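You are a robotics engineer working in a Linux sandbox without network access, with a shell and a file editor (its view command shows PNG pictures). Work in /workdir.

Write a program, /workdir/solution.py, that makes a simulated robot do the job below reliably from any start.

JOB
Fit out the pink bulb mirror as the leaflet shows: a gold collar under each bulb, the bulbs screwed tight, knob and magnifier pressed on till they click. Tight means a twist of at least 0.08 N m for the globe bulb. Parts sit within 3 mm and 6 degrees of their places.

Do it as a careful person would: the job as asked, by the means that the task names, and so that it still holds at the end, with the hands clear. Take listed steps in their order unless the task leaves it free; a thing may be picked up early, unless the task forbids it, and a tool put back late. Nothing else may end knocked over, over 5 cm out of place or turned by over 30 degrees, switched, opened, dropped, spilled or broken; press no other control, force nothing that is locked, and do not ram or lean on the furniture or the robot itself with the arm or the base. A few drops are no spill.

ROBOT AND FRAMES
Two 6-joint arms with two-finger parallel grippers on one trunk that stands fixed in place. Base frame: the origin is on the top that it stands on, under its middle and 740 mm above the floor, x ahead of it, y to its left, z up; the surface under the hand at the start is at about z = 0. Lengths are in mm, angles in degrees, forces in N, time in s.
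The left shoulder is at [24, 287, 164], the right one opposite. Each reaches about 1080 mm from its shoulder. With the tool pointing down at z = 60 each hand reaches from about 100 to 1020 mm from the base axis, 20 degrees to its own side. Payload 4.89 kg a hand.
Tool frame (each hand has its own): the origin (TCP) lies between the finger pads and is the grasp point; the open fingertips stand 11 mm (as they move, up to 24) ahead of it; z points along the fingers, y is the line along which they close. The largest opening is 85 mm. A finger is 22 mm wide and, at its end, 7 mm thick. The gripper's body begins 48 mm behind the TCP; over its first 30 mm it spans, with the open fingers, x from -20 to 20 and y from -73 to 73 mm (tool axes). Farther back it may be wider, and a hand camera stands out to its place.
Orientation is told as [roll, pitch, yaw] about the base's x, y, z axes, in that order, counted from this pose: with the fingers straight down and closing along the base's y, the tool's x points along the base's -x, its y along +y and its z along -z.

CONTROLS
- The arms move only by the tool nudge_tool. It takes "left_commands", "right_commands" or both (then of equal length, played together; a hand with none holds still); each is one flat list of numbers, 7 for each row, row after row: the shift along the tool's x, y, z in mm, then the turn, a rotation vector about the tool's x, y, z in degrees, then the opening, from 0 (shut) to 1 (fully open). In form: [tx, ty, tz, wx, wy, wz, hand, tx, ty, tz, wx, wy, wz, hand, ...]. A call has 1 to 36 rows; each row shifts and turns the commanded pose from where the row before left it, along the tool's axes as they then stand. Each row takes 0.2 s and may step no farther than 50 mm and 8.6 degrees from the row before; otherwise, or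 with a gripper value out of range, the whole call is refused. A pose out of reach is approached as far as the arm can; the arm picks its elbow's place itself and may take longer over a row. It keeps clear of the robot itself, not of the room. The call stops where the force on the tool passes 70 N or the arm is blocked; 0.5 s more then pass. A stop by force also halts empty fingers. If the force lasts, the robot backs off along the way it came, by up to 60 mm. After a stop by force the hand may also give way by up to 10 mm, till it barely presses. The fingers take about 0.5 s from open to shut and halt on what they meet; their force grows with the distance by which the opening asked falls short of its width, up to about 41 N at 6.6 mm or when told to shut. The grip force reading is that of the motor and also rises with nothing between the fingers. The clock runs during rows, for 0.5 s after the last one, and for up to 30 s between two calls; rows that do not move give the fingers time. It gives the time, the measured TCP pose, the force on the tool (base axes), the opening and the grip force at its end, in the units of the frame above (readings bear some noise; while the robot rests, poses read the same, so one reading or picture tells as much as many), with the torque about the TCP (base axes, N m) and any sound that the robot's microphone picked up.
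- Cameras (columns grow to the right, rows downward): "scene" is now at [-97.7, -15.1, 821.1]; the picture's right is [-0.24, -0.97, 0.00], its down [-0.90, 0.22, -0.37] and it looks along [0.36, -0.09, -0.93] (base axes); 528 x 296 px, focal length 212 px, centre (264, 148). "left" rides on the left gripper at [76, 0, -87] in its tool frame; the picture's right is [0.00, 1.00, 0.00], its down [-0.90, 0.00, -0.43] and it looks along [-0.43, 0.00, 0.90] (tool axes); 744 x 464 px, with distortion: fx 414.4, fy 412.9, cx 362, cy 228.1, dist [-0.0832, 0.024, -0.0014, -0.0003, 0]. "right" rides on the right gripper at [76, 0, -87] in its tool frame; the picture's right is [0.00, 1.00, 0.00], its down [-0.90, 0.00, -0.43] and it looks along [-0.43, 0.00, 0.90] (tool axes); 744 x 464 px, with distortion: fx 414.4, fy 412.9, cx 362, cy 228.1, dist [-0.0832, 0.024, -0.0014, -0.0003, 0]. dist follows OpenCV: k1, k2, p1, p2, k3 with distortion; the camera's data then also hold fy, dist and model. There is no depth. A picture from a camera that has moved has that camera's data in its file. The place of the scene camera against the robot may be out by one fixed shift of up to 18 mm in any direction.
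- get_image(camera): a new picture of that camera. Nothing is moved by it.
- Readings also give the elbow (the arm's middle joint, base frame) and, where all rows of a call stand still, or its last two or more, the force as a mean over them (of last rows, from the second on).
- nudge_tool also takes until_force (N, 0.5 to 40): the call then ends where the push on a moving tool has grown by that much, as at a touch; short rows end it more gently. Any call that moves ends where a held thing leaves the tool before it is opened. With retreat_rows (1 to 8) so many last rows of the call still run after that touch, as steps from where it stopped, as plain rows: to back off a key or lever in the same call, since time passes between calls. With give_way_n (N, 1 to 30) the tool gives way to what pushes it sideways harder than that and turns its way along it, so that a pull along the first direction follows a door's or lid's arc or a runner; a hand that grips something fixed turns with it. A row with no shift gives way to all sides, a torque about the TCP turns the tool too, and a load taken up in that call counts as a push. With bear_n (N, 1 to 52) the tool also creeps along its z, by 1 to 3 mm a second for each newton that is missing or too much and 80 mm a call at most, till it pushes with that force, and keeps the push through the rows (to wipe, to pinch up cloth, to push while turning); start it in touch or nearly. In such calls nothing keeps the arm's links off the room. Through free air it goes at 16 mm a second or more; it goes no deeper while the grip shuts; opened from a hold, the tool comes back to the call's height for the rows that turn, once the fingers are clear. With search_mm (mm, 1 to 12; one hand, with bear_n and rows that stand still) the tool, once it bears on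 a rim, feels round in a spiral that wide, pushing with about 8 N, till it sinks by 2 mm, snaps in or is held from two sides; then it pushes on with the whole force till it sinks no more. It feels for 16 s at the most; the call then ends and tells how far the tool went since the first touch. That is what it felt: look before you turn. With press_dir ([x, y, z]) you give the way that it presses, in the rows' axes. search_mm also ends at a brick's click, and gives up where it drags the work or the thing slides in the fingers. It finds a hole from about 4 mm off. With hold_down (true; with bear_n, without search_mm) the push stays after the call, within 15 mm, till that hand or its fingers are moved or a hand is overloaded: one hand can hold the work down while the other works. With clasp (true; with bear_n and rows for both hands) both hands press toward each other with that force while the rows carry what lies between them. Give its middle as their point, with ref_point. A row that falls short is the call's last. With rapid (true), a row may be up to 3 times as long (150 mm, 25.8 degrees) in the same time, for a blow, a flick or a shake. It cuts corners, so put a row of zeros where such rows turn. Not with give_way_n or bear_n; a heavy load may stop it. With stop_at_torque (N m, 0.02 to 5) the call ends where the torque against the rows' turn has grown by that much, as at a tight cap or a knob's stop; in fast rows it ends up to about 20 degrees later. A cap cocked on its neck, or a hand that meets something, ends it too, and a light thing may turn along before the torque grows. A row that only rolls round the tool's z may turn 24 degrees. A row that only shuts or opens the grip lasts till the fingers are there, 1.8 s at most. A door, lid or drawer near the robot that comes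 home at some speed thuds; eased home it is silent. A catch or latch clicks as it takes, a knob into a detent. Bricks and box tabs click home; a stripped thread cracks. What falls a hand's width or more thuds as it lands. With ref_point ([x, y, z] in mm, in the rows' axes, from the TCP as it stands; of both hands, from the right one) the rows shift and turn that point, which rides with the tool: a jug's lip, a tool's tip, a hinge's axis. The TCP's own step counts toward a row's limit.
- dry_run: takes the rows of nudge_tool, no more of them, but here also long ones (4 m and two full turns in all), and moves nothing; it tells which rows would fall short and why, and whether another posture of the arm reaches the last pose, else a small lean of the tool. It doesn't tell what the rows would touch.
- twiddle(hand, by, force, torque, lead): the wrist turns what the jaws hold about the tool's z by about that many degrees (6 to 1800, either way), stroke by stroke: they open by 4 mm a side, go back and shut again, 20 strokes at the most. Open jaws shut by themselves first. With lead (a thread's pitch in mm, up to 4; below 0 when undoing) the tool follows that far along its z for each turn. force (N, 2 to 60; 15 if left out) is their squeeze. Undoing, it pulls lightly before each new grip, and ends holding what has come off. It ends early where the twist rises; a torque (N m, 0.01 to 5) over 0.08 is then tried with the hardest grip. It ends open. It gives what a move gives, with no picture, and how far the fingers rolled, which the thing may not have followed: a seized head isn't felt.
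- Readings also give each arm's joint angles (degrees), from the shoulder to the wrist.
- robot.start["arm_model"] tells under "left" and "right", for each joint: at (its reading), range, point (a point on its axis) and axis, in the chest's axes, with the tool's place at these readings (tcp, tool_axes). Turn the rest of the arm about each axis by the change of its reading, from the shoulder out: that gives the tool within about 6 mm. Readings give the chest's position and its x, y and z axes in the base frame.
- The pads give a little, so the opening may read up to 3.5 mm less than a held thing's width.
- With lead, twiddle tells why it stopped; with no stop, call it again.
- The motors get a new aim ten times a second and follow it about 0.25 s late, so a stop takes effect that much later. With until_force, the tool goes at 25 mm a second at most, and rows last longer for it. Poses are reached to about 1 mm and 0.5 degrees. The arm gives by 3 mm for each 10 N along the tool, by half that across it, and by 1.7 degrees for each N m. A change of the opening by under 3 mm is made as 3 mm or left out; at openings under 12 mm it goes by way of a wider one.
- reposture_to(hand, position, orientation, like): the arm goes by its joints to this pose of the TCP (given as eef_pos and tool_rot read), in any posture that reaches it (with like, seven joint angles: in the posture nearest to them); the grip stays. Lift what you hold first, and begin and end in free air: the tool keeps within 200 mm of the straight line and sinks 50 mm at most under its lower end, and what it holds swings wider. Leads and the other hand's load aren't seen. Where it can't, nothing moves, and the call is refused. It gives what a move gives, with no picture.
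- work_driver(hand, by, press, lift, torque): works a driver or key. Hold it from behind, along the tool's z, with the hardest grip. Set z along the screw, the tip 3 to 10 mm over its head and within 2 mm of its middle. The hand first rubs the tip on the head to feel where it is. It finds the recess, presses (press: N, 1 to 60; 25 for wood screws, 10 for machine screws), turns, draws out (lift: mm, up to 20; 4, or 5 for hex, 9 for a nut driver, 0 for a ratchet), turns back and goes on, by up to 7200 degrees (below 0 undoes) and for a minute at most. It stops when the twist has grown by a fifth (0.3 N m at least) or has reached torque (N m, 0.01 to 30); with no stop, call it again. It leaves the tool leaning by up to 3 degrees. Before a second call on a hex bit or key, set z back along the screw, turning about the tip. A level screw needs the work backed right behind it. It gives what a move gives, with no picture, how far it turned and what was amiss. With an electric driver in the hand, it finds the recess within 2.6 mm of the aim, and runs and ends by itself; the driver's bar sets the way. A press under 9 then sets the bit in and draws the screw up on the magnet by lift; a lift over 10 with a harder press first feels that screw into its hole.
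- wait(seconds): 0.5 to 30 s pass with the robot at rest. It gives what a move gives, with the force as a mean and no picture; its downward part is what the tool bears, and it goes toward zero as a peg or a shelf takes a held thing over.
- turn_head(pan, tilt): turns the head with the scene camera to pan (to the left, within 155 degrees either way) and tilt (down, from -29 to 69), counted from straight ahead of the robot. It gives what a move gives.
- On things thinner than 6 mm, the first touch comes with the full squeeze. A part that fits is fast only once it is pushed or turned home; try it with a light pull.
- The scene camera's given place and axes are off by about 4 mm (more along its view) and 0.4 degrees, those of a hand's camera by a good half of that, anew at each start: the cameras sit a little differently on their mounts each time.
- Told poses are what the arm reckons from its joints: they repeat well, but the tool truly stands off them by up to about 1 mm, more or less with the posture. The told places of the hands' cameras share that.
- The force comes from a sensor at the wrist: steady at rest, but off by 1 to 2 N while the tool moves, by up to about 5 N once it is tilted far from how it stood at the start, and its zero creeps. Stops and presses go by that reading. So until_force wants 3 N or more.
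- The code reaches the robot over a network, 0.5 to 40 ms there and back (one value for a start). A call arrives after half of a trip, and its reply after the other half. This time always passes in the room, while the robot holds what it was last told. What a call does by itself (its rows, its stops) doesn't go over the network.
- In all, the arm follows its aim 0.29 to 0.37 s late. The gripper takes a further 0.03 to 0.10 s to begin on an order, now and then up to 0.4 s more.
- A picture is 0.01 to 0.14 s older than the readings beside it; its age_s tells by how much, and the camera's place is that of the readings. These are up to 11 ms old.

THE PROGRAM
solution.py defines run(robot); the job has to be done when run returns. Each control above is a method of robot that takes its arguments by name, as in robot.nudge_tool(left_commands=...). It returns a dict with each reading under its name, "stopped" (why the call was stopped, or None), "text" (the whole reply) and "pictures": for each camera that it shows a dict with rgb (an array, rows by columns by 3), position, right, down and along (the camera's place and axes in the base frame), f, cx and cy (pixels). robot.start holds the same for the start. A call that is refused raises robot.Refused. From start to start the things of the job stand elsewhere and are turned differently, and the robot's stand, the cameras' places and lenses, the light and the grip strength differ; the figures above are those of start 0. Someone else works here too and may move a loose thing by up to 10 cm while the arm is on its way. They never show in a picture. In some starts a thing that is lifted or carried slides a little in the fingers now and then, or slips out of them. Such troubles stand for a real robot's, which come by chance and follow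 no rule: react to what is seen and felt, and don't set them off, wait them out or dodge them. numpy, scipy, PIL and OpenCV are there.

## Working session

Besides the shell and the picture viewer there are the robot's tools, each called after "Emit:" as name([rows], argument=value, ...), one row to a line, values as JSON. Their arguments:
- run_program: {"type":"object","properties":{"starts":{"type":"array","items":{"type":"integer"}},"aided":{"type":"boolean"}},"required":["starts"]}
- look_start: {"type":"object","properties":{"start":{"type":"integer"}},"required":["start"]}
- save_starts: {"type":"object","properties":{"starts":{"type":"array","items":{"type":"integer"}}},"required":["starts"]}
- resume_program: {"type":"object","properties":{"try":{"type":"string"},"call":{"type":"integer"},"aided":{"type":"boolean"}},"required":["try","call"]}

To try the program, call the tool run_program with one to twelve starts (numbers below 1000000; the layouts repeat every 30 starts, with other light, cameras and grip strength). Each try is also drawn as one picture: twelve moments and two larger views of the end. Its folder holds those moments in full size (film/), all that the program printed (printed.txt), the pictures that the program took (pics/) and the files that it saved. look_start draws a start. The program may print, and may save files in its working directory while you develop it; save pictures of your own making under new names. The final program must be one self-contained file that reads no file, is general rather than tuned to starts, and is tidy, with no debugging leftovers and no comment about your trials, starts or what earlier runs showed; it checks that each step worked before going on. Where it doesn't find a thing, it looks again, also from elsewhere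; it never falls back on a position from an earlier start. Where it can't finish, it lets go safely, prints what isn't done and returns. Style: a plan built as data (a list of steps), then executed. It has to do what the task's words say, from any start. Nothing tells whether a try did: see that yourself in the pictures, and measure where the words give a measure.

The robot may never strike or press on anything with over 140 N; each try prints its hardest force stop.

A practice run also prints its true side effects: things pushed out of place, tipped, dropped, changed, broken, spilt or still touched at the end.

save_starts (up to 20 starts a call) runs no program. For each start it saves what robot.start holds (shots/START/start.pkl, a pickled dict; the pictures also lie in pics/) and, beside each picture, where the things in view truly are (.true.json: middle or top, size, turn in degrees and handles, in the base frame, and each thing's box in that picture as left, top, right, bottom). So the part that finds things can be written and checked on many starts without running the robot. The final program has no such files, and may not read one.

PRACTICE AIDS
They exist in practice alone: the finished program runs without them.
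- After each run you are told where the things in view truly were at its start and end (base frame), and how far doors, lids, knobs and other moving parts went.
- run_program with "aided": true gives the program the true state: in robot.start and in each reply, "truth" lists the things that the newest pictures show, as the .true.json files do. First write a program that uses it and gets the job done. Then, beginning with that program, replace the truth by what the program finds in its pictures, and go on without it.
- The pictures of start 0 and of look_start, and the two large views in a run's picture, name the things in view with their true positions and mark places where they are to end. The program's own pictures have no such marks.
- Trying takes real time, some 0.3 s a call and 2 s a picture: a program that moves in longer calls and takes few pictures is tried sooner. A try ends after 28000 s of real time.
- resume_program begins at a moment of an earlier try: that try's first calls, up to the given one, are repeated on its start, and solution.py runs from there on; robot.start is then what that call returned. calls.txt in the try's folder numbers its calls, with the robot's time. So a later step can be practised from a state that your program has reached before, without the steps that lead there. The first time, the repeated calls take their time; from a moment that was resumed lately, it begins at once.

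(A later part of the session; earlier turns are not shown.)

```bash
cd /workdir && wc -l src/*.py && cat build.sh
```

```text
  172 src/a_geo.py
  132 src/b_arm.py
  153 src/c_view.py
  186 src/e_shape.py
   92 src/f_kit.py
  127 src/g_find.py
  250 src/h_rig.py
  152 src/i_bench.py
  513 src/j_job.py
 1777 total
#!/bin/bash
# ./build.sh [-o out] [extra files]: concatenate src/* (+ extras) into solution.py
cd /workdir
out=solution.py
if [ "$1" = "-o" ]; then out=$2; shift 2; fi
python3 - "$out" src/*.py "$@" <<'P'
import sys
open(sys.argv[1],'w').write("\n\n\n".join(open(f).read().strip("\n") for f in sys.argv[2:])+"\n")
P
python3 -m py_compile $out && wc -l $out
```

```bash
cd /workdir && cat src/a_geo.py src/b_arm.py
```

```text
"""Fit out the pink bulb mirror: collars, dimmer knob, magnifier and bulbs, in the leaflet's order.

One arm works at a time while the other is stowed. Everything is found with the hand cameras, by
fitting the parts' known shapes to the edges in the pictures. Lengths are in mm, angles in degrees.
"""
from contextlib import suppress
from dataclasses import dataclass
from functools import cached_property, partial
from itertools import product
from typing import Callable

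import cv2
import numpy as np
from scipy.spatial.transform import Rotation

# ------------------------------------------------------------------------------------------------
# Poses: 4 x 4 matrices, singly or in stacks
# ------------------------------------------------------------------------------------------------

X, Y, Z = np.eye(3)
DOWN = np.diag([-1.0, 1, -1, 1])
MIRRORED = np.diag([1.0, -1, 1, 1])


def shift(offset):
    offset = np.asarray(offset, float)
    pose = np.broadcast_to(np.eye(4), offset.shape[:-1] + (4, 4)).copy()
    pose[..., :3, 3] = offset
    return pose


def turn(axis, angle=1.0):
    vector = np.asarray(angle, float)[..., None] * axis
    pose = shift(np.zeros(vector.shape))
    matrices = Rotation.from_rotvec(vector.reshape(-1, 3), degrees=True).as_matrix()
    pose[..., :3, :3] = matrices.reshape(vector.shape + (3,))
    return pose


def turn_vector(pose):
    return Rotation.from_matrix(pose[..., :3, :3]).as_rotvec(degrees=True)


def turn_onto(source, target):
    """The least turn that takes one unit vector onto another."""
    axis = np.cross(source, target)
    if length(axis) < 1e-9:
        axis = square_to(source)
    return turn(unit(axis), angle_between(source, target))


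def levelled(pose, axis, spot):
    """The pose brought to a spot, with its z turned onto an axis by the least turn."""
    return shift(spot) @ turn_onto(axis_of(pose), axis) @ shift(-origin(pose)) @ pose


def inverse(pose):
    return np.linalg.inv(pose)


def origin(pose):
    return pose[..., :3, 3]


def axis_of(pose):
    return pose[..., :3, 2]


def rotate(pose, vectors):
    return np.asarray(vectors, float) @ np.swapaxes(pose[..., :3, :3], -1, -2)


def place(pose, points):
    points = np.asarray(points, float)
    return rotate(pose, points) + (origin(pose)[..., None, :] if points.ndim > 1 else origin(pose))


def length(vectors):
    return np.sqrt(np.einsum("...i,...i", vectors, vectors))


def unit(vectors):
    vectors = np.asarray(vectors, float)
    return vectors / np.maximum(length(vectors), 1e-9)[..., None]


def square_to(vector):
    return unit(np.cross(vector, X if abs(vector[0]) < 0.9 else Y))


def angle_between(first, second):
    return np.degrees(np.arccos(np.clip(np.einsum("...i,...i", first, second), -1, 1)))


def wrapped(angle):
    return (angle + 180) % 360 - 180


def circle(count):
    angles = np.linspace(0, 2 * np.pi, count, endpoint=False)
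    return np.stack([np.cos(angles), np.sin(angles), 0 * angles], -1)


def grid(*values):
    """Every combination of the values, as one flat array for each of them."""
    return [column.ravel().astype(float) for column in np.meshgrid(*values, indexing="ij")]


def straight(start, goal, step):
    """Poses along the straight way from start (left out) to goal."""
    way, twist = origin(goal) - origin(start), turn_vector(inverse(start) @ goal)
    count = max(1, int(np.ceil(max(length(way) / step, length(twist) / 8))))
    shares = np.arange(1, count + 1) / count
    return shift(shares[:, None] * way) @ start @ turn(twist, shares)


# ------------------------------------------------------------------------------------------------
# Obstacles: each gives the distance of points from it, below zero inside
# ------------------------------------------------------------------------------------------------

def box(pose, low, high):
    back, middle, half = inverse(pose), np.add(high, low) / 2, np.subtract(high, low) / 2

    def distance(points):
        beyond = np.abs(place(back, points) - middle) - half
        return length(np.maximum(beyond, 0)) + np.minimum(beyond.max(-1), 0)
    return distance


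def drum(pose, radius, bottom, top):
    back = inverse(pose)

    def distance(points):
        local = place(back, points)
        out = length(local[..., :2]) - radius
        over = np.abs(local[..., 2] - (top + bottom) / 2) - (top - bottom) / 2
        return np.hypot(np.maximum(out, 0), np.maximum(over, 0)) + np.minimum(np.maximum(out, over), 0)
    return distance


def rod(start, end, radius):
    start, way = np.asarray(start, float), np.subtract(end, start)

    def distance(points):
        share = np.clip((points - start) @ way / max(way @ way, 1e-9), 0, 1)
        return length(points - start - share[..., None] * way) - radius
    return distance


def table(points):
    return points[..., 2]


def beads(start, end, radius, spacing=None):
    """A row of spheres (x, y, z, radius) from start to end."""
    count = int(np.ceil(length(np.subtract(end, start)) / (spacing or radius))) + 1
    return np.c_[np.linspace(start, end, count), np.full(count, radius)]


def moved(pose, spheres):
    centres = place(pose, spheres[:, :3])
    return np.concatenate([centres, np.broadcast_to(spheres[:, 3:], centres.shape[:-1] + (1,))], -1)


def clearance(spheres, obstacles):
    """The least gap between each set of spheres and the obstacles."""
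    gaps = np.full(spheres.shape[:-2], np.inf)
    for distance in obstacles:
        gaps = np.minimum(gaps, (distance(spheres[..., :3]) - spheres[..., 3]).min(-1))
    return gaps


# ------------------------------------------------------------------------------------------------
# The robot's body. The left arm is the mirror image of the right one.
# ------------------------------------------------------------------------------------------------

SHOULDER = np.array([60, -420, 163.9])
UPPER_ARM, FOREARM, WRIST_ASIDE, WRIST_AHEAD, TOOL_REACH = 425, 392, 134, 100, 242
JOINT_LOW = np.array([-168, -92, 22, -62, 18, -173])
JOINT_HIGH = np.array([168, 108, 163, 268, 162, 173])
STOWED = np.array([-160, -10, 90, 80, 90, 0.0])
READY = np.array([15, -22, 108, 86, 90, 0.0])
FULL_OPENING, BERTH = 85.0, 26
CAMERA = np.array([76, 0, -87.0])
CAMERA_LEAN = 25.3
CAMERA_SIGHT = rotate(turn(Y, -CAMERA_LEAN), Z)
OTHER = {"left": "right", "right": "left"}

LINKS = [
    beads((0, 0, -150), (0, 0, 20), 64),
    np.r_[beads((0, 38, 0), (0, 158, 0), 60), beads((0, 138, 50), (0, 138, 400), 52)],
    np.r_[beads((0, 27, 0), (0, 147, 0), 56), beads((0, 7, 50), (0, 7, 390), 40)],
    np.r_[beads((0, -13, 0), (0, 127, 0), 41), beads((-20, 134, 0), (80, 134, 0), 41)],
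    beads((0, 0, 20), (0, 0, -110), 41),
]
GRIPPER_BODY = np.array([(0, 0, -128, 40), (0, 0, -104, 40), (0, 0, -84, 30), (-44, 0, -103, 28),
                         (82, 0, -98, 22), (55, 0, -108, 13), (0, 48, -70, 27), (0, -48, -70, 27)], float)
HEAD_POLE = [drum(np.eye(4), 48, 0, 88), box(np.eye(4), (-115, -24, 80), (80, 24, 110)),
             rod((-10, 0, 100), (-150, 0, 760), 24), rod((-150, 0, 840), (-90, 0, 840), 90)]


def upright(yaw, pitch=0.0):
    """The tool pointing down, pitched and then turned about the vertical."""
    return turn(Z, yaw) @ turn(Y, pitch) @ DOWN


def fingertip(opening):
    """How far the fingertips stand ahead of the TCP: they advance as they shut."""
    return min(24.2, np.sqrt(57.15 ** 2 - (opening / 2 - 4.9) ** 2) - 32.4)


def finger(opening):
    """Spheres over the surface of the finger on the tool's +y side."""
    side, tip = opening / 2, fingertip(opening)
    rows = [beads((x, side + y, tip), (x, side + y, tip - 36), 0, 6) for x in (-11, 0, 11) for y in (0, 7.5)]
    for x in (-7, 7):
        rows += [beads((x, side + 10, tip - 7), (x, side + 17, tip - 36), 0, 6),
                 beads((x, side + 10, tip - 42), (x, side + 25, tip - 51), 8),
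                 beads((x, side + 26, tip - 59), (x, 61, -84), 8)]
    return np.concatenate(rows)


def gripper(opening):
    """Spheres that make up the gripper, in the tool's frame."""
    one = finger(opening)
    return np.r_[one, one * (1, -1, 1, 1), GRIPPER_BODY + (0, 0, 0, 3)]


def as_right(hand, pose):
    return pose if hand == "right" else MIRRORED @ pose @ MIRRORED


def foot_of(hand):
    return SHOULDER * (1, 1 if hand == "right" else -1, 0)


def chain(joints):
    """The poses of the right arm's links, and last of its tool."""
    q = np.moveaxis(np.asarray(joints, float), -1, 0)
    poses = [shift(SHOULDER) @ turn(Z, q[0])]
    for step in (turn(Y, q[1]), shift(UPPER_ARM * Z) @ turn(Y, q[2]), shift(FOREARM * Z) @ turn(Y, -q[3]),
                 shift((WRIST_AHEAD, WRIST_ASIDE, 0)) @ turn(X, 90 - q[4]),
                 shift(-TOOL_REACH * Z) @ DOWN @ turn(Z, q[5])):
        poses.append(poses[-1] @ step)
    return poses


def tool_at(hand, joints):
    return as_right(hand, chain(joints)[-1])


def joints_for(hand, tools):
    """Joint angles for a stack of tool poses, elbow up; NaN where a pose is out of reach."""
    tools = as_right(hand, tools)
    along = axis_of(tools)
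    wrist = origin(tools) - TOOL_REACH * along - SHOULDER
    radius = length(wrist[:, :2])
    with np.errstate(invalid="ignore", divide="ignore"):
        pan = np.arctan2(wrist[:, 1], wrist[:, 0]) - np.arcsin(WRIST_ASIDE / radius)
        ahead = np.stack([np.cos(pan), np.sin(pan), 0 * pan], -1)
        aside = np.cross(Z, ahead)
        link = unit(np.cross(along, aside))
        inner = wrist - WRIST_AHEAD * link
        out, up = (inner * ahead).sum(1), inner[:, 2]
        elbow = np.arccos((out ** 2 + up ** 2 - UPPER_ARM ** 2 - FOREARM ** 2) / (2 * UPPER_ARM * FOREARM))
        lift = np.arctan2(out, up) - np.arctan2(FOREARM * np.sin(elbow), UPPER_ARM + FOREARM * np.cos(elbow))
        dip = np.arctan2(-link[:, 2], (link * ahead).sum(1))
        swing = np.arccos((along * aside).sum(1))
        roll = np.arctan2((link * tools[:, :3, 1]).sum(1), -(link * tools[:, :3, 0]).sum(1))
        joints = np.degrees(np.stack([pan, lift, elbow, lift + elbow - dip, swing, roll], -1))
    joints[np.isnan(joints).any(1) | (radius < WRIST_ASIDE + 15)] = np.nan
    return joints


def joint_room(joints):
    """How far the joints are from the ends of their ranges, with a degree counted as 3 mm."""
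    return 3 * np.minimum(joints - JOINT_LOW, JOINT_HIGH - joints).min(1)


def link_spheres(hand, joints):
    spheres = np.concatenate([moved(pose, link) for pose, link in zip(chain(joints), LINKS)], -2)
    return spheres if hand == "right" else spheres * (1, -1, 1, 1)


def self_clearance(joints):
    """The gap between the outer end of an arm and its own inner links."""
    poses = chain(joints)
    links = [moved(pose, link) for pose, link in zip(poses, LINKS)]
    body = moved(poses[-1], np.r_[GRIPPER_BODY, [(0, 35, -10, 30), (0, -35, -10, 30)]])
    gaps = []
    for outer, inner in ((links[3:] + [body], links[:2]), ([links[4], body], links[2:3])):
        first, second = np.concatenate(outer, -2)[:, :, None], np.concatenate(inner, -2)[:, None]
        gaps.append((length(first[..., :3] - second[..., :3]) - first[..., 3] - second[..., 3]).min((1, 2)))
    return np.minimum(*gaps)


def robot_around(hand):
    """What the working arm has to keep clear of on the robot: the head's pole and, with the berth
    that the robot gives them, the base, shoulder and upper arm of the stowed arm."""
    other = OTHER[hand]
    upper_arm = as_right(other, chain(STOWED)[1] @ shift(138 * Y))
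    foot, shoulder, elbow = foot_of(other), origin(upper_arm), place(upper_arm, UPPER_ARM * Z)
    return [drum(shift(foot), 76 + BERTH, 0, 25 + BERTH), rod(foot, foot + 184 * Z, 60 + BERTH),
            rod(foot + SHOULDER[2] * Z, shoulder, 60 + BERTH), rod(shoulder, elbow, 50 + BERTH)] + HEAD_POLE
```

```bash
cd /workdir && cat src/c_view.py src/e_shape.py
```

```text
# ------------------------------------------------------------------------------------------------
# Pictures
# ------------------------------------------------------------------------------------------------

FAINT_EDGE, GLARE = 4.0, 220
EDGE_BINS = 8
SIGHT_STEPS = np.cumsum(np.linspace(0.7, 12, 40))
CHART_HEIGHT, CHART_STEP = 15.0, 1.25
CHART_LOW, CHART_HIGH = np.array([-120, -640]), np.array([760, 640])


def sample(image, pixels):
    """The image's values at pixels (column, row) of any shape; zero outside."""
    flat = pixels.reshape(-1, 2).astype(np.float32)
    padded = np.r_[flat, np.zeros((64 - len(flat) % 64, 2), np.float32)].reshape(-1, 64, 2)
    values = cv2.remap(image, padded, None, cv2.INTER_LINEAR).reshape((-1,) + image.shape[2:])
    return values[:len(flat)].reshape(pixels.shape[:-1] + image.shape[2:])


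def slopes(image):
    return cv2.Sobel(image, -1, 1, 0, scale=1 / 8), cv2.Sobel(image, -1, 0, 1, scale=1 / 8)


def edge_field(image):
    """For each pixel, a complex number: twice the edge's normal angle, and its clearness from 0 to 1."""
    across, down = slopes(image)
    field = (across ** 2 - down ** 2).sum(-1) + 2j * (across * down).sum(-1)
    return field / (np.abs(field) + FAINT_EDGE ** 2)


class View:
    """One picture of a hand camera, with the tool's pose and opening at that moment."""

    def __init__(self, picture, tool, opening, mount):
        self.tool = tool
        self.rgb = cv2.GaussianBlur(picture["rgb"].astype(np.float32), (0, 0), 0.7)
        self.slopes = slopes(self.rgb)
        self.glare = cv2.erode(np.uint8(self.rgb.mean(-1) > GLARE), np.ones((5, 5), np.uint8))
        self.focus = np.array([picture["f"], picture["fy"]])
        self.centre = np.array([picture["cx"], picture["cy"]])
        self.distortion = np.asarray(picture["dist"], float)
        self.told = shift(picture["position"])
        self.told[:3, :3] = Rotation.from_matrix(np.c_[picture["right"], picture["down"], picture["along"]]).as_matrix()
        self.remount(mount)
        self.clear = self.beside_fingers(opening)

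    def remount(self, mount):
        """Allow for how the camera truly sits against its told place."""
        self.camera = self.told @ mount
        self.eye = origin(self.camera)

    def project(self, points):
        local = (points - self.eye) @ self.camera[:3, :3]
        depth = np.maximum(local[..., 2], 1)
        x, y = np.clip(local[..., 0] / depth, -1.5, 1.5), np.clip(local[..., 1] / depth, -1.5, 1.5)
        k1, k2, p1, p2, k3 = self.distortion
        square = x * x + y * y
        swell = 1 + square * (k1 + square * (k2 + square * k3)) + 2 * (p1 * y + p2 * x)
        return np.stack([x * swell + p2 * square, y * swell + p1 * square], -1) * self.focus + self.centre

    def beside_fingers(self, opening):
        """A mask of the pixels that the fingers don't cover."""
        mask = np.zeros(self.rgb.shape[:2], np.uint8)
        mask[3:-3, 3:-3] = 1
        one = finger(opening)
        bulge = np.r_[np.eye(3), -np.eye(3)]
        for spheres in (one, one * (1, -1, 1, 1)):
            for group in (spheres[spheres[:, 2] > fingertip(opening) - 44], spheres[spheres[:, 3] > 0]):
                points = group[:, None, :3] + (group[:, None, 3:] + 2.5) * bulge
                pixels = self.project(place(self.tool, points.reshape(-1, 3)))
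                cv2.fillConvexPoly(mask, cv2.convexHull(pixels.round().astype(np.int32)), 0)
        return mask

    def covers(self, point, margin=0):
        pixel = self.project(point)
        return bool((pixel > -margin).all() and (pixel < np.array(self.clear.shape[::-1]) + margin).all())

    def shows(self, points, blockers=()):
        """Which points are in the picture with no finger or blocker in front of them."""
        shown = sample(self.clear, self.project(points)) > 0
        if len(blockers) and shown.any():
            middle = points[shown].mean(0)
            sight = middle + SIGHT_STEPS[:, None] * unit(self.eye - middle)
            width = length(points[shown] - middle).max() + 5
            rays = points[shown, None] + SIGHT_STEPS[:, None] * unit(self.eye - points[shown])[:, None]
            gaps = [distance(rays).min(-1) for distance in blockers if distance(sight).min() < width]
            shown[shown] = np.min(gaps + [np.zeros(len(rays))], 0) > -0.3
        return shown

    def colours(self, points, blockers=()):
        return sample(self.rgb, self.project(points[self.shows(points, blockers)]))

    def normals(self, points, tangents):
        """Where points of an outline are in the picture, and the directions across it there."""
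        pixels = self.project(points)
        along = unit(self.project(points + 0.3 * tangents) - pixels)
        return pixels, np.stack([along[..., 1], -along[..., 0]], -1)

    def strength(self, pixels, normals):
        """How steeply the colour changes along the normals, less its change at right angles to them."""
        across, down = (sample(slope, pixels) for slope in self.slopes)
        x, y = normals[..., :1], normals[..., 1:]
        return np.maximum(length(across * x + down * y) - 0.7 * length(across * y - down * x), 0)

    def nearest_edges(self, pixels, normals, reach):
        """For each pixel, how far along its normal the likeliest edge is, and how clear that is."""
        offsets = np.arange(-reach - 1, reach + 1.01, 0.5)
        strength = self.strength(pixels[:, None] + offsets[:, None] * normals[:, None], normals[:, None])
        before, at, after = strength[:, :-2], strength[:, 1:-1], strength[:, 2:]
        clearness = np.where((at > before) & (at >= after), at ** 2 / (at ** 2 + FAINT_EDGE ** 2), 0)
        merit = clearness * at ** 0.3 * np.exp(-0.7 * (offsets[1:-1] / reach) ** 2)
        best = np.arange(len(pixels)), merit.argmax(1)
        between = 0.25 * (after - before)[best] / np.maximum((2 * at - before - after)[best], 1e-6)
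        return offsets[1:-1][best[1]] + np.clip(between, -0.25, 0.25), clearness[best]

    def steepness(self, points):
        """The steepest change of colour within a few pixels of each point; infinite where it doesn't show."""
        steepest = cv2.dilate(np.hypot(*(length(slope) for slope in self.slopes)), np.ones((7, 7), np.uint8))
        return np.where(self.shows(points), sample(steepest, self.project(points)), np.inf)

    def edge_maps(self, spread):
        """For each direction, how much likelier than chance an edge is within so many pixels."""
        field = edge_field(self.rgb)
        maps = []
        for angle in np.arange(EDGE_BINS) * 2 * np.pi / EDGE_BINS:
            agreeing = np.clip(3 * (field * np.exp(-1j * angle)).real - 2, 0, 1).astype(np.float32)
            disc = cv2.getStructuringElement(cv2.MORPH_ELLIPSE, (2 * spread + 1,) * 2)
            maps.append((cv2.dilate(cv2.blur(agreeing, (2, 2)), disc) - 0.4) * self.clear)
        return np.array(maps, np.float32)

    @cached_property
    def chart(self):
        """The edges of the picture as seen from straight above: the lowest corner, and the edge field."""
        reach = 1.15 * (self.eye[2] - CHART_HEIGHT)
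        low, high = np.maximum(self.eye[:2] - reach, CHART_LOW), np.minimum(self.eye[:2] + reach, CHART_HIGH)
        y, x = np.meshgrid(*(np.arange(low[i], high[i], CHART_STEP) for i in (1, 0)), indexing="ij")
        pixels = self.project(np.stack([x, y, np.full(x.shape, CHART_HEIGHT)], -1))
        clear = cv2.erode(sample(self.clear, pixels), np.ones((3, 3), np.uint8))
        return low, edge_field(sample(self.rgb, pixels)) * clear

    def circles(self, radius, height, least):
        """Level circles of this radius at this height that show at least so clearly: (clearness, centre)."""
        low, field = self.chart
        scale = (self.eye[2] - CHART_HEIGHT) / max(self.eye[2] - height, 60)
        size = radius * scale / CHART_STEP
        y, x = np.mgrid[-int(size) - 3:int(size) + 4, -int(size) - 3:int(size) + 4]
        ring = np.exp(-0.5 * (np.hypot(x, y) - size) ** 2 + 2j * np.arctan2(y, x))
        ring /= np.abs(ring).sum()
        votes = cv2.filter2D(np.float32(field.real), -1, ring.real) + cv2.filter2D(np.float32(field.imag), -1, ring.imag)
        rows, columns = np.nonzero((votes >= least) & (votes == cv2.dilate(votes, np.ones((15, 15), np.uint8))))
        charted = np.c_[low + np.c_[columns, rows] * CHART_STEP, np.full(len(rows), CHART_HEIGHT)]
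        return list(zip(votes[rows, columns], self.eye + (charted - self.eye) / scale))

# ------------------------------------------------------------------------------------------------
# Shapes, and fitting them to pictures. An outline is a pair: points, and the tangents there.
# ------------------------------------------------------------------------------------------------

EDGE_SCATTER, VIEW_SLACK = 1.5, 0.5


def joined(outlines):
    return tuple(np.concatenate(column) for column in zip(*outlines))


def carried(pose, outline):
    return place(pose, outline[0]), rotate(pose, outline[1])


def hoop(radius, height, spacing=2.5):
    ring = circle(max(8, int(2 * np.pi * radius / spacing)))
    return radius * ring + height * Z, np.cross(Z, ring)


def line(start, end, spacing):
    way = np.subtract(end, start, dtype=float)
    count = max(1, int(round(length(way) / spacing)))
    return start + (np.arange(count)[:, None] + 0.5) / count * way, np.tile(unit(way), (count, 1))


def oblong(low, high, height, spacing):
    corners = np.array([(low[0], low[1], height), (high[0], low[1], height),
                        (high[0], high[1], height), (low[0], high[1], height)], float)
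    return joined(line(start, end, spacing) for start, end in zip(corners, np.roll(corners, -1, 0)))


class Turned:
    """A solid of revolution about z: a closed profile of (radius, height), with a ball at the origin if given."""
    GRAIN, MARGIN = 0.25, 8

    def __init__(self, profile, rims, flanks, ball=0.0):
        self.profile, self.ball = np.array(profile, float), ball
        self.rims = [hoop(*self.profile[index]) for index in rims]
        self.flanks = [self.profile[index:index + 2] for index in flanks]
        self.radius, self.top = np.maximum(self.profile.max(0), ball)
        self.spheres = np.r_[[(*point, 0) for corner in self.profile for point in hoop(*corner, 9)[0]], [(0, 0, 0, ball)]]
        self.high = np.array([self.radius, self.top]) + self.MARGIN
        self.low = np.array([-self.high[0], min(self.profile[:, 1].min(), -ball) - self.MARGIN])
        inside = np.zeros(self.cells(self.high)[::-1] + 1, np.uint8)
        for side in (1, -1):
            cv2.fillPoly(inside, [self.cells(self.profile * (side, 1))], 1)
        if ball:
            cv2.circle(inside, self.cells(np.zeros(2)), int(ball / self.GRAIN), 1, -1)
        gaps = [cv2.distanceTransform(mask, cv2.DIST_L2, cv2.DIST_MASK_PRECISE) for mask in (1 - inside, inside)]
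        self.gaps = (gaps[0] - np.maximum(gaps[1] - 1, 0)) * self.GRAIN

    def cells(self, points):
        return ((points - self.low) / self.GRAIN).round().astype(np.int32)

    def solid(self, pose):
        back = inverse(pose)

        def distance(points):
            local = place(back, points)
            flat = np.stack([length(local[..., :2]), local[..., 2]], -1)
            near = np.clip(flat, self.low, self.high)
            cells = self.cells(near)
            return self.gaps[cells[..., 1], cells[..., 0]] + length(flat - near)
        return distance

    def outline(self, eye):
        """The rims, and the contours that the flanks and the ball have from this eye."""
        outlines = list(self.rims)
        out, aside = unit(eye * (1, 1, 0)), unit(np.cross(Z, eye))
        for (r0, z0), (r1, z1) in self.flanks:
            cosine = (r0 + (r1 - r0) / (z1 - z0) * (eye[2] - z0)) / max(length(eye[:2]), 1e-6)
            for sine in np.sqrt(1 - cosine ** 2) * np.array([1, -1]) if abs(cosine) < 0.98 else ():
                spoke = cosine * out + sine * aside
                outlines.append(line(r0 * spoke + z0 * Z, r1 * spoke + z1 * Z, 1.5))
        if self.ball:
            share = self.ball / length(eye)
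            outlines.append(carried(turn_onto(Z, unit(eye)), hoop(self.ball * np.sqrt(1 - share ** 2), self.ball * share)))
        return joined(outlines)

    def seen(self, pose, view, blockers=()):
        """The part of the outline that shows in a view, in the shape's own frame."""
        points, tangents = self.outline(place(inverse(pose), view.eye))
        shown = view.shows(place(pose, points), [self.solid(pose), *blockers])
        return points[shown], tangents[shown]


class Assembly:
    """A thing of blocks with turned pieces on them; its sketch is a sparse outline to search for."""

    def __init__(self, edges, blocks, pieces=(), sketch=None):
        self.edges, self.blocks, self.pieces, self.sketch = edges, blocks, pieces, sketch

    def solids(self, pose):
        return ([box(pose @ where, low, high) for where, low, high in self.blocks]
                + [piece.solid(pose @ where) for where, piece in self.pieces])

    def seen(self, pose, view, blockers=()):
        shown = view.shows(place(pose, self.edges[0]), [*self.solids(pose), *blockers])
        outlines = [(self.edges[0][shown], self.edges[1][shown])]
        return joined(outlines + [carried(where, piece.seen(pose @ where, view, blockers)) for where, piece in self.pieces])


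@dataclass
class Fit:
    """A fitted pose, with the share of the outline that lies on edges."""
    pose: np.ndarray
    support: float


def nudged(pose, change, axes=np.eye(4)):
    """The pose shifted along, and turned about, axes through its own origin."""
    return (shift(origin(pose) + rotate(axes, change[:3])) @ turn(rotate(axes, change[3:]))
            @ shift(-origin(pose)) @ pose)


def fit(shape, pose, views, slack, reaches=(5, 3, 2, 1.5), blockers=(), axes=np.eye(4), mount_slack=None):
    """Move a shape till its outline lies on the views' edges.

    slack tells by how much the pose may be off, along and about the axes. With mount_slack, the
    camera's place on its mount is fitted too. Each picture as a whole may be off by a pixel or so,
    and an edge that is missing in glare doesn't count against the fit.
    """
    slack = np.r_[slack, np.zeros(6) if mount_slack is None else mount_slack, np.full(2 * len(views), VIEW_SLACK)]
    steps = np.eye(len(slack))[slack > 0]
    stiffness = np.diag((EDGE_SCATTER / slack[slack > 0]) ** 2)
    mounts = [inverse(view.told) @ view.camera for view in views]

    def posed(change):
        if mount_slack is not None:
            for view, mount in zip(views, mounts):
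                view.remount(mount @ nudged(np.eye(4), change[6:12]))
        return nudged(pose, change[:6], axes)

    def pixels_of(outlines, change):
        now = posed(change)
        return [view.project(place(now, outline[0])) + slip
                for view, outline, slip in zip(views, outlines, change[12:].reshape(-1, 2))]

    change = np.zeros(len(slack))
    for reach in reaches:
        now = posed(change)
        outlines = [shape.seen(now, view, blockers) for view in views]
        pixels = pixels_of(outlines, change)
        normals = [view.normals(*carried(now, outline))[1] for view, outline in zip(views, outlines)]
        offsets, clearness = joined(view.nearest_edges(*pair, reach) for view, *pair in zip(views, pixels, normals))
        if len(offsets) < 20:
            return Fit(now, 0.0)
        dazzled = np.concatenate([sample(view.glare, spots) for view, spots in zip(views, pixels)])
        pixels, normals = np.concatenate(pixels), np.concatenate(normals)
        rates = np.array([((np.concatenate(pixels_of(outlines, change + 0.01 * step)) - pixels) * normals).sum(1) / 0.01
                          for step in steps]).T
        misses = offsets
        for _ in range(4):
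            weighted = rates.T * clearness / (1 + (misses / (0.4 * reach)) ** 2) ** 2
            amounts = np.linalg.solve(weighted @ rates + stiffness, weighted @ offsets - stiffness @ steps @ change)
            misses = offsets - rates @ amounts
        change += amounts @ steps
    matched = clearness * (np.abs(misses) < 1)
    excused = min(0.3, np.mean(dazzled * (1 - matched)))
    return Fit(posed(change), matched.mean() / (1 - excused))


def rank(outline, poses, views, spread):
    """For each pose, how well the outline meets edges in the views, give or take so many pixels."""
    scores = np.zeros(len(poses))
    for view in views:
        maps = view.edge_maps(spread)
        for chunk in np.array_split(np.arange(len(poses)), len(poses) // 2000 + 1):
            pixels, normals = view.normals(*carried(poses[chunk], outline))
            bins = np.round(np.arctan2(normals[..., 1], normals[..., 0]) * EDGE_BINS / np.pi).astype(int) % EDGE_BINS
            cells = np.clip(pixels.round().astype(int), 0, np.array(maps.shape[:0:-1]) - 1)
            scores[chunk] += maps[bins, cells[..., 1], cells[..., 0]].sum(1)
    return scores


def hunt(shape, guess, views, spans, blockers=()):
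    """Search the table for a big thing, so far (along x, along y, turned) from the guess."""
    poses = guess[None]
    for step in (9, 3):
        x, y, yaw = grid(*(np.arange(-span, span + 1e-3, size) for span, size in zip(spans, (step, step, 0.4 * step))))
        poses = (shift(np.c_[x, y, 0 * x])[:, None] @ poses @ turn(Z, yaw)[:, None]).reshape(-1, 4, 4)
        scores = rank(shape.sketch, poses, views, spread=step // 2 + 1)
        poses, spans = poses[np.argsort(-scores)[:40]], (6, 6, 2.4)
    return fit(shape, poses[0], views, (5, 5, 0, 0, 0, 3), blockers=blockers)
```

```bash
cd /workdir && cat src/f_kit.py src/g_find.py
```

```text
# ------------------------------------------------------------------------------------------------
# The kit's measures
# ------------------------------------------------------------------------------------------------

FRAME_TOP, SOCKET_TOP, RACK_TOP = 28.0, 52.0, 30.0
SOCKETS = [shift((u, v, 0)) for u, v in ((0, 102), (118, 60), (-118, 60), (118, -45), (-118, -45))]
SHAFT, STUD = shift((62, -104, 0)), shift((-55, -102, 0))
GLOBE, BULB_TIP = 22.5, 55.5
RACK_HOLES = [shift((57.8 * place_in_row, 0, 0)) for place_in_row in range(-2, 3)]
BULB_LYING, LEAFLET_LEAN = turn(Y, 71.8), turn(Y, 28.6)

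SOCKET_SHAPE = Turned([(13, 28), (13, 50.3), (11.6, 52), (8.8, 52), (7.3, 50.3), (7.3, 28)], (0, 1, 4), (0,))
SHAFT_SHAPE = Turned([(7, 28), (7, 31), (3, 31), (3, 42.8), (2, 44), (0, 44), (0, 28)], (1,), (2,))
STUD_SHAPE = Turned([(9, 28), (9, 31), (5, 31), (5, 37.8), (4, 39), (0, 39), (0, 28)], (1,), (2,))
GLOBE_SHAPE = Turned([(0, 0)], (), (), GLOBE)
GLASS_EDGE = oblong((-83.3, -65.3), (83.3, 68.9), 29.5, 4)
FRAME = Assembly(
    GLASS_EDGE, [(np.eye(4), (-150, -135, 0), (150, 135, FRAME_TOP))],
    [(where, SOCKET_SHAPE) for where in SOCKETS] + [(SHAFT, SHAFT_SHAPE), (STUD, STUD_SHAPE)],
    sketch=joined([oblong((-149, -134), (149, 134), FRAME_TOP, 35), oblong((-83.3, -65.3), (83.3, 68.9), 29.5, 30)]
                  + [carried(where, hoop(7.3, 50.3, 6)) for where in SOCKETS]))
RACK = Assembly(
    joined([oblong((-142, -28), (142, 28), RACK_TOP, 5)] + [carried(hole, hoop(7.6, RACK_TOP)) for hole in RACK_HOLES]),
    [(np.eye(4), (-142, -28, 0), (142, 28, RACK_TOP))],
    sketch=joined([oblong((-142, -28), (142, 28), RACK_TOP, 25)]
                  + [carried(hole, hoop(7.6, RACK_TOP, 6)) for hole in RACK_HOLES]))
LEAFLET = Assembly(
    carried(LEAFLET_LEAN @ turn(Y, -90), oblong((0, -210), (302, 210), 0, 8)),
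    [(LEAFLET_LEAN, (0, -210, 0), (5, 210, 302)), (np.eye(4), (0, -210, 0), (193, 210, 3))],
    sketch=carried(LEAFLET_LEAN @ turn(Y, -90), oblong((0, -210), (302, 210), 0, 22)))


def is_gold(colours):
    return np.percentile(colours[:, 1] / (colours[:, 2] + 5), 75) > 1.15


def is_slate(colours):
    red, _, blue = np.median(colours, 0)
    return red < 1.05 * blue and red < 200 and colours.sum(1).std() < 0.16 * colours.sum(1).mean()


def is_white(colours):
    middle = np.median(colours, 0)
    return middle.mean() > 135 and middle.max() < 1.4 * middle.min() and colours.mean(1).std() < 55


@dataclass(frozen=True, eq=False)
class Kind:
    """A kind of loose part. rim is its plainest circle (radius, height); skin, points that show its colour."""
    name: str
    shape: Turned
    rim: tuple
    skin: np.ndarray
    has_colour: Callable


COLLAR = Kind("collar", Turned([(13.6, 0), (22, 0), (22, 9.6), (18, 14), (13.6, 14)], (1, 2, 3, 4), (1,)),
              (22, 8), np.r_[hoop(15.8, 14)[0], hoop(20, 11.9)[0]], is_gold)
KNOB = Kind("knob", Turned([(0, 0), (14, 0.5), (14, 17.3), (12.5, 19), (0, 19)], (1, 2, 3), (1,)),
            (13.7, 17), np.r_[hoop(4, 19)[0], hoop(9, 19)[0]], is_slate)
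MAGNIFIER = Kind("magnifier", Turned([(0, 0), (26, 0), (26, 12.7), (25, 14), (23, 14), (0, 14)], (1, 2, 4), (1,)),
                 (25.5, 12), hoop(24.3, 14)[0], is_white)
BULB = Kind("bulb", Turned([(0, -BULB_TIP), (2.5, -BULB_TIP), (6.9, -51), (6.9, -33), (9.5, -33), (10.7, -26.5),
                               (17.6, -14), (0, 0)], (4,), (1, 2, 4, 5), GLOBE),
            (GLOBE, 0), np.r_[hoop(8, 21.2)[0], hoop(15, 17)[0]], is_white)
KINDS = (COLLAR, KNOB, MAGNIFIER, BULB)

# A flat part that has fallen may lie upside down.
OVERTURNED = {
    COLLAR: Kind("overturned collar", Turned([(13.6, 0), (18, 0), (22, 4.4), (22, 14), (13.6, 14)], (2, 3, 4), (2,)),
                 (22, 13), np.r_[hoop(15.8, 14)[0], hoop(20, 14)[0]], is_gold),
    KNOB: Kind("overturned knob", Turned([(0, 0), (12.5, 0), (14, 1.7), (14, 19), (3.3, 19), (0, 6)], (2, 3, 4), (2,)),
               (14, 18), hoop(9, 19)[0], is_slate),
    MAGNIFIER: Kind("overturned magnifier", Turned([(0, 0), (26, 1.3), (26, 14), (5.3, 14), (0, 6)], (1, 2, 3), (1,)),
                    (26, 13), hoop(16, 14)[0], is_white),
}


@dataclass(eq=False)
class Part:
    """A part at a pose, and how well the pictures bear that out."""
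    kind: Kind
    pose: np.ndarray
    support: float = 1.0

    @property
    def middle(self):
        return place(self.pose, self.kind.rim[1] * Z)

    @property
    def solid(self):
        return self.kind.shape.solid(self.pose)
# ------------------------------------------------------------------------------------------------
# Finding loose parts
# ------------------------------------------------------------------------------------------------

LEAST_VOTE = 0.36
POOR_SUPPORT, LEAST_SUPPORT, FAIR_SUPPORT, GOOD_SUPPORT = 0.3, 0.42, 0.55, 0.7


def directions(step):
    """Unit vectors spread evenly over the sphere, about so many degrees apart."""
    index = np.arange(int(41253 / step ** 2)) + 0.5
    up, around = 1 - 2 * index / len(index), index * np.pi * (3 - np.sqrt(5))
    return np.c_[np.sqrt(1 - up ** 2) * np.cos(around), np.sqrt(1 - up ** 2) * np.sin(around), up]


def globe_centre(centre, eye, views):
    """Where along the sight line through centre the views agree best on a globe."""
    centres = eye + (centre - eye) * ((np.arange(GLOBE, 100, 2.0) - eye[2]) / (centre[2] - eye[2]))[:, None]
    scores = -0.02 * np.abs(centres[:, 2] - GLOBE)
    for view in views:
        facing = turn_onto(Z, unit(view.eye - centre))
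        ring, tangents = carried(facing, hoop(GLOBE, 0, 4))
        points = (centres[:, None] + ring).reshape(-1, 3)
        offsets, clearness = view.nearest_edges(*view.normals(points, np.tile(tangents, (len(centres), 1))), 3)
        scores += ((clearness * np.exp(-0.3 * offsets ** 2) - 0.3) * view.shows(points)).reshape(len(centres), -1).sum(1)
    return centres[scores.argmax()]


def cap_direction(centre, views, caps, likeliest):
    """Of the directions, the one along which a neck and a cap of the globe's tint stand out of it."""
    stations, radii = np.array([(24, 12), (28, 10.4), (32, 9.6), (36, 7), (40, 7), (44, 7), (48, 7), (51, 7)]).T
    spine = centre + stations[:, None] * caps[:, None]
    scores = -np.minimum(angle_between(caps, likeliest) / 20, 1)
    for view in views:
        sight = unit(spine - view.eye)
        aside = unit(np.cross(caps[:, None], sight))
        contrasts = [length(np.subtract(*(sample(view.rgb, view.project(spine + side * (radii + off)[:, None] * aside))
                                          for off in (-3, 3)))) for side in (1, -1)]
        contrast = np.minimum(*contrasts)
        tint = length(np.subtract(*(unit(sample(view.rgb, view.project(points))) for points in (spine, centre))))
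        shown = view.shows(spine) & (length(np.cross(centre - spine, sight)) > GLOBE + 1)
        scores += ((contrast / (contrast + 30) / (1 + (tint / 0.13) ** 4) - 0.4) * shown).sum(1)
    return caps[scores.argmax()]


def fit_bulb(centre, views, blockers):
    caps = directions(4)
    caps = caps[(centre[2] + BULB_TIP * caps[:, 2] > 0) & (caps[:, 2] < 0.7)]
    pose = shift(centre) @ turn_onto(-Z, cap_direction(centre, views, caps, -Z))
    return fit(BULB.shape, pose, views, (6, 6, 6, 8, 8, 8), blockers=blockers)


def has_colour(kind, pose, view, blockers):
    if kind is BULB:
        pose = shift(origin(pose)) @ turn_onto(Z, unit(view.eye - origin(pose)))
    skin = place(pose, kind.skin)
    shown = view.colours(skin)
    return len(shown) > 0.5 * len(skin) and kind.has_colour(shown) and view.shows(skin, blockers).mean() > 0.5


def is_borne(kind, pose, supports):
    """Whether the table, or else one of the supports, is near enough to hold a part up there, and none is in its place."""
    lowest, least, most = (GLOBE + 4, GLOBE - 10, GLOBE + 22) if kind is BULB else (3, -3, 3)
    gap = min(distance(origin(pose)) for distance in supports)
    return gap > least and (origin(pose)[2] < lowest or gap < most)


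def find_parts(kinds, views, supports, blockers, near=None):
    """The parts that the views show, best first; with near (a point and a distance), only those there."""
    found = []
    for kind in kinds:
        bases = (GLOBE, 35, 50, 65) if kind is BULB else (0, FRAME_TOP)
        circles = [(vote, centre, view) for view, base in product(views, bases)
                   for vote, centre in view.circles(kind.rim[0], base + kind.rim[1], LEAST_VOTE)]
        for _, centre, view in sorted(circles, key=lambda circle: -circle[0]):
            pose = shift(centre - kind.rim[1] * Z)
            elsewhere = near is not None and length((centre - near[0])[:2]) > near[1]
            known = any(part.kind is kind and part.support > FAIR_SUPPORT
                        and length(np.cross(part.middle - view.eye, unit(centre - view.eye))) < 16 for part in found)
            if elsewhere or known or not is_borne(kind, pose, supports) or not has_colour(kind, pose, view, blockers):
                continue
            seeing = [other for other in views if other.covers(centre, 20)]
            if kind is BULB:
                result = fit_bulb(globe_centre(centre, view.eye, seeing), seeing, blockers)
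            else:
                result = fit(kind.shape, pose, seeing, (4, 4, 0.3, 0, 0, 0), blockers=blockers)
            if result.support > LEAST_SUPPORT and is_borne(kind, result.pose, supports):
                found.append(Part(kind, result.pose, result.support))
    kept = []
    for part in sorted(found, key=lambda part: -part.support):
        if all(length((part.middle - other.middle)[:2]) > 28 for other in kept):
            kept.append(part)
    return kept


def around(pose, spread, axes=np.eye(4)):
    """Poses up to so far along and about the axes from this one, the nearest first."""
    changes = np.stack(grid(*(np.unique(np.array([-1, -0.5, 0, 0.5, 1]) * most) for most in spread)), -1)
    return [nudged(pose, change, axes) for change in changes[np.argsort(length(changes), kind="stable")]]


def refit(shape, starts, views, slack, blockers=(), axes=np.eye(4)):
    """Fit a shape from one start after another till a fit is good; of the others, those near the first start are preferred."""
    def merit(result):
        change = inverse(starts[0]) @ result.pose
        return result.support - 0.015 * length(origin(change)) - 0.005 * length(turn_vector(change))

    results = []
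    for start in starts:
        results.append(fit(shape, start, views, slack, (7, 4, 2.5, 1.5), blockers, axes))
        if merit(results[-1]) > GOOD_SUPPORT:
            break
    return max(results, key=merit)


def fit_held(part, view):
    """Where a part, thought to be at its pose in the tool's frame, truly sits between the fingers."""
    starts = around(view.tool @ part.pose, (12, 0, 10, 0, 0, 0), view.tool)
    slack = (2, 1.5, 2, 0.2, 2, 0.2)
    if part.kind is BULB:
        caps, likeliest = directions(3), -axis_of(starts[0])
        caps = caps[angle_between(caps, likeliest) < 40]
        starts = around(starts[0], (0, 0, 0, 5, 5, 0), starts[0])[:5] + [
            levelled(start, -cap_direction(origin(start), [view], caps, likeliest), origin(start)) for start in starts] + starts[1:]
        slack = (2, 1.5, 2, 4, 4, 4)
    result = refit(part.kind.shape, starts, [view], slack, axes=view.tool)
    return Part(part.kind, inverse(view.tool) @ result.pose, result.support)
```

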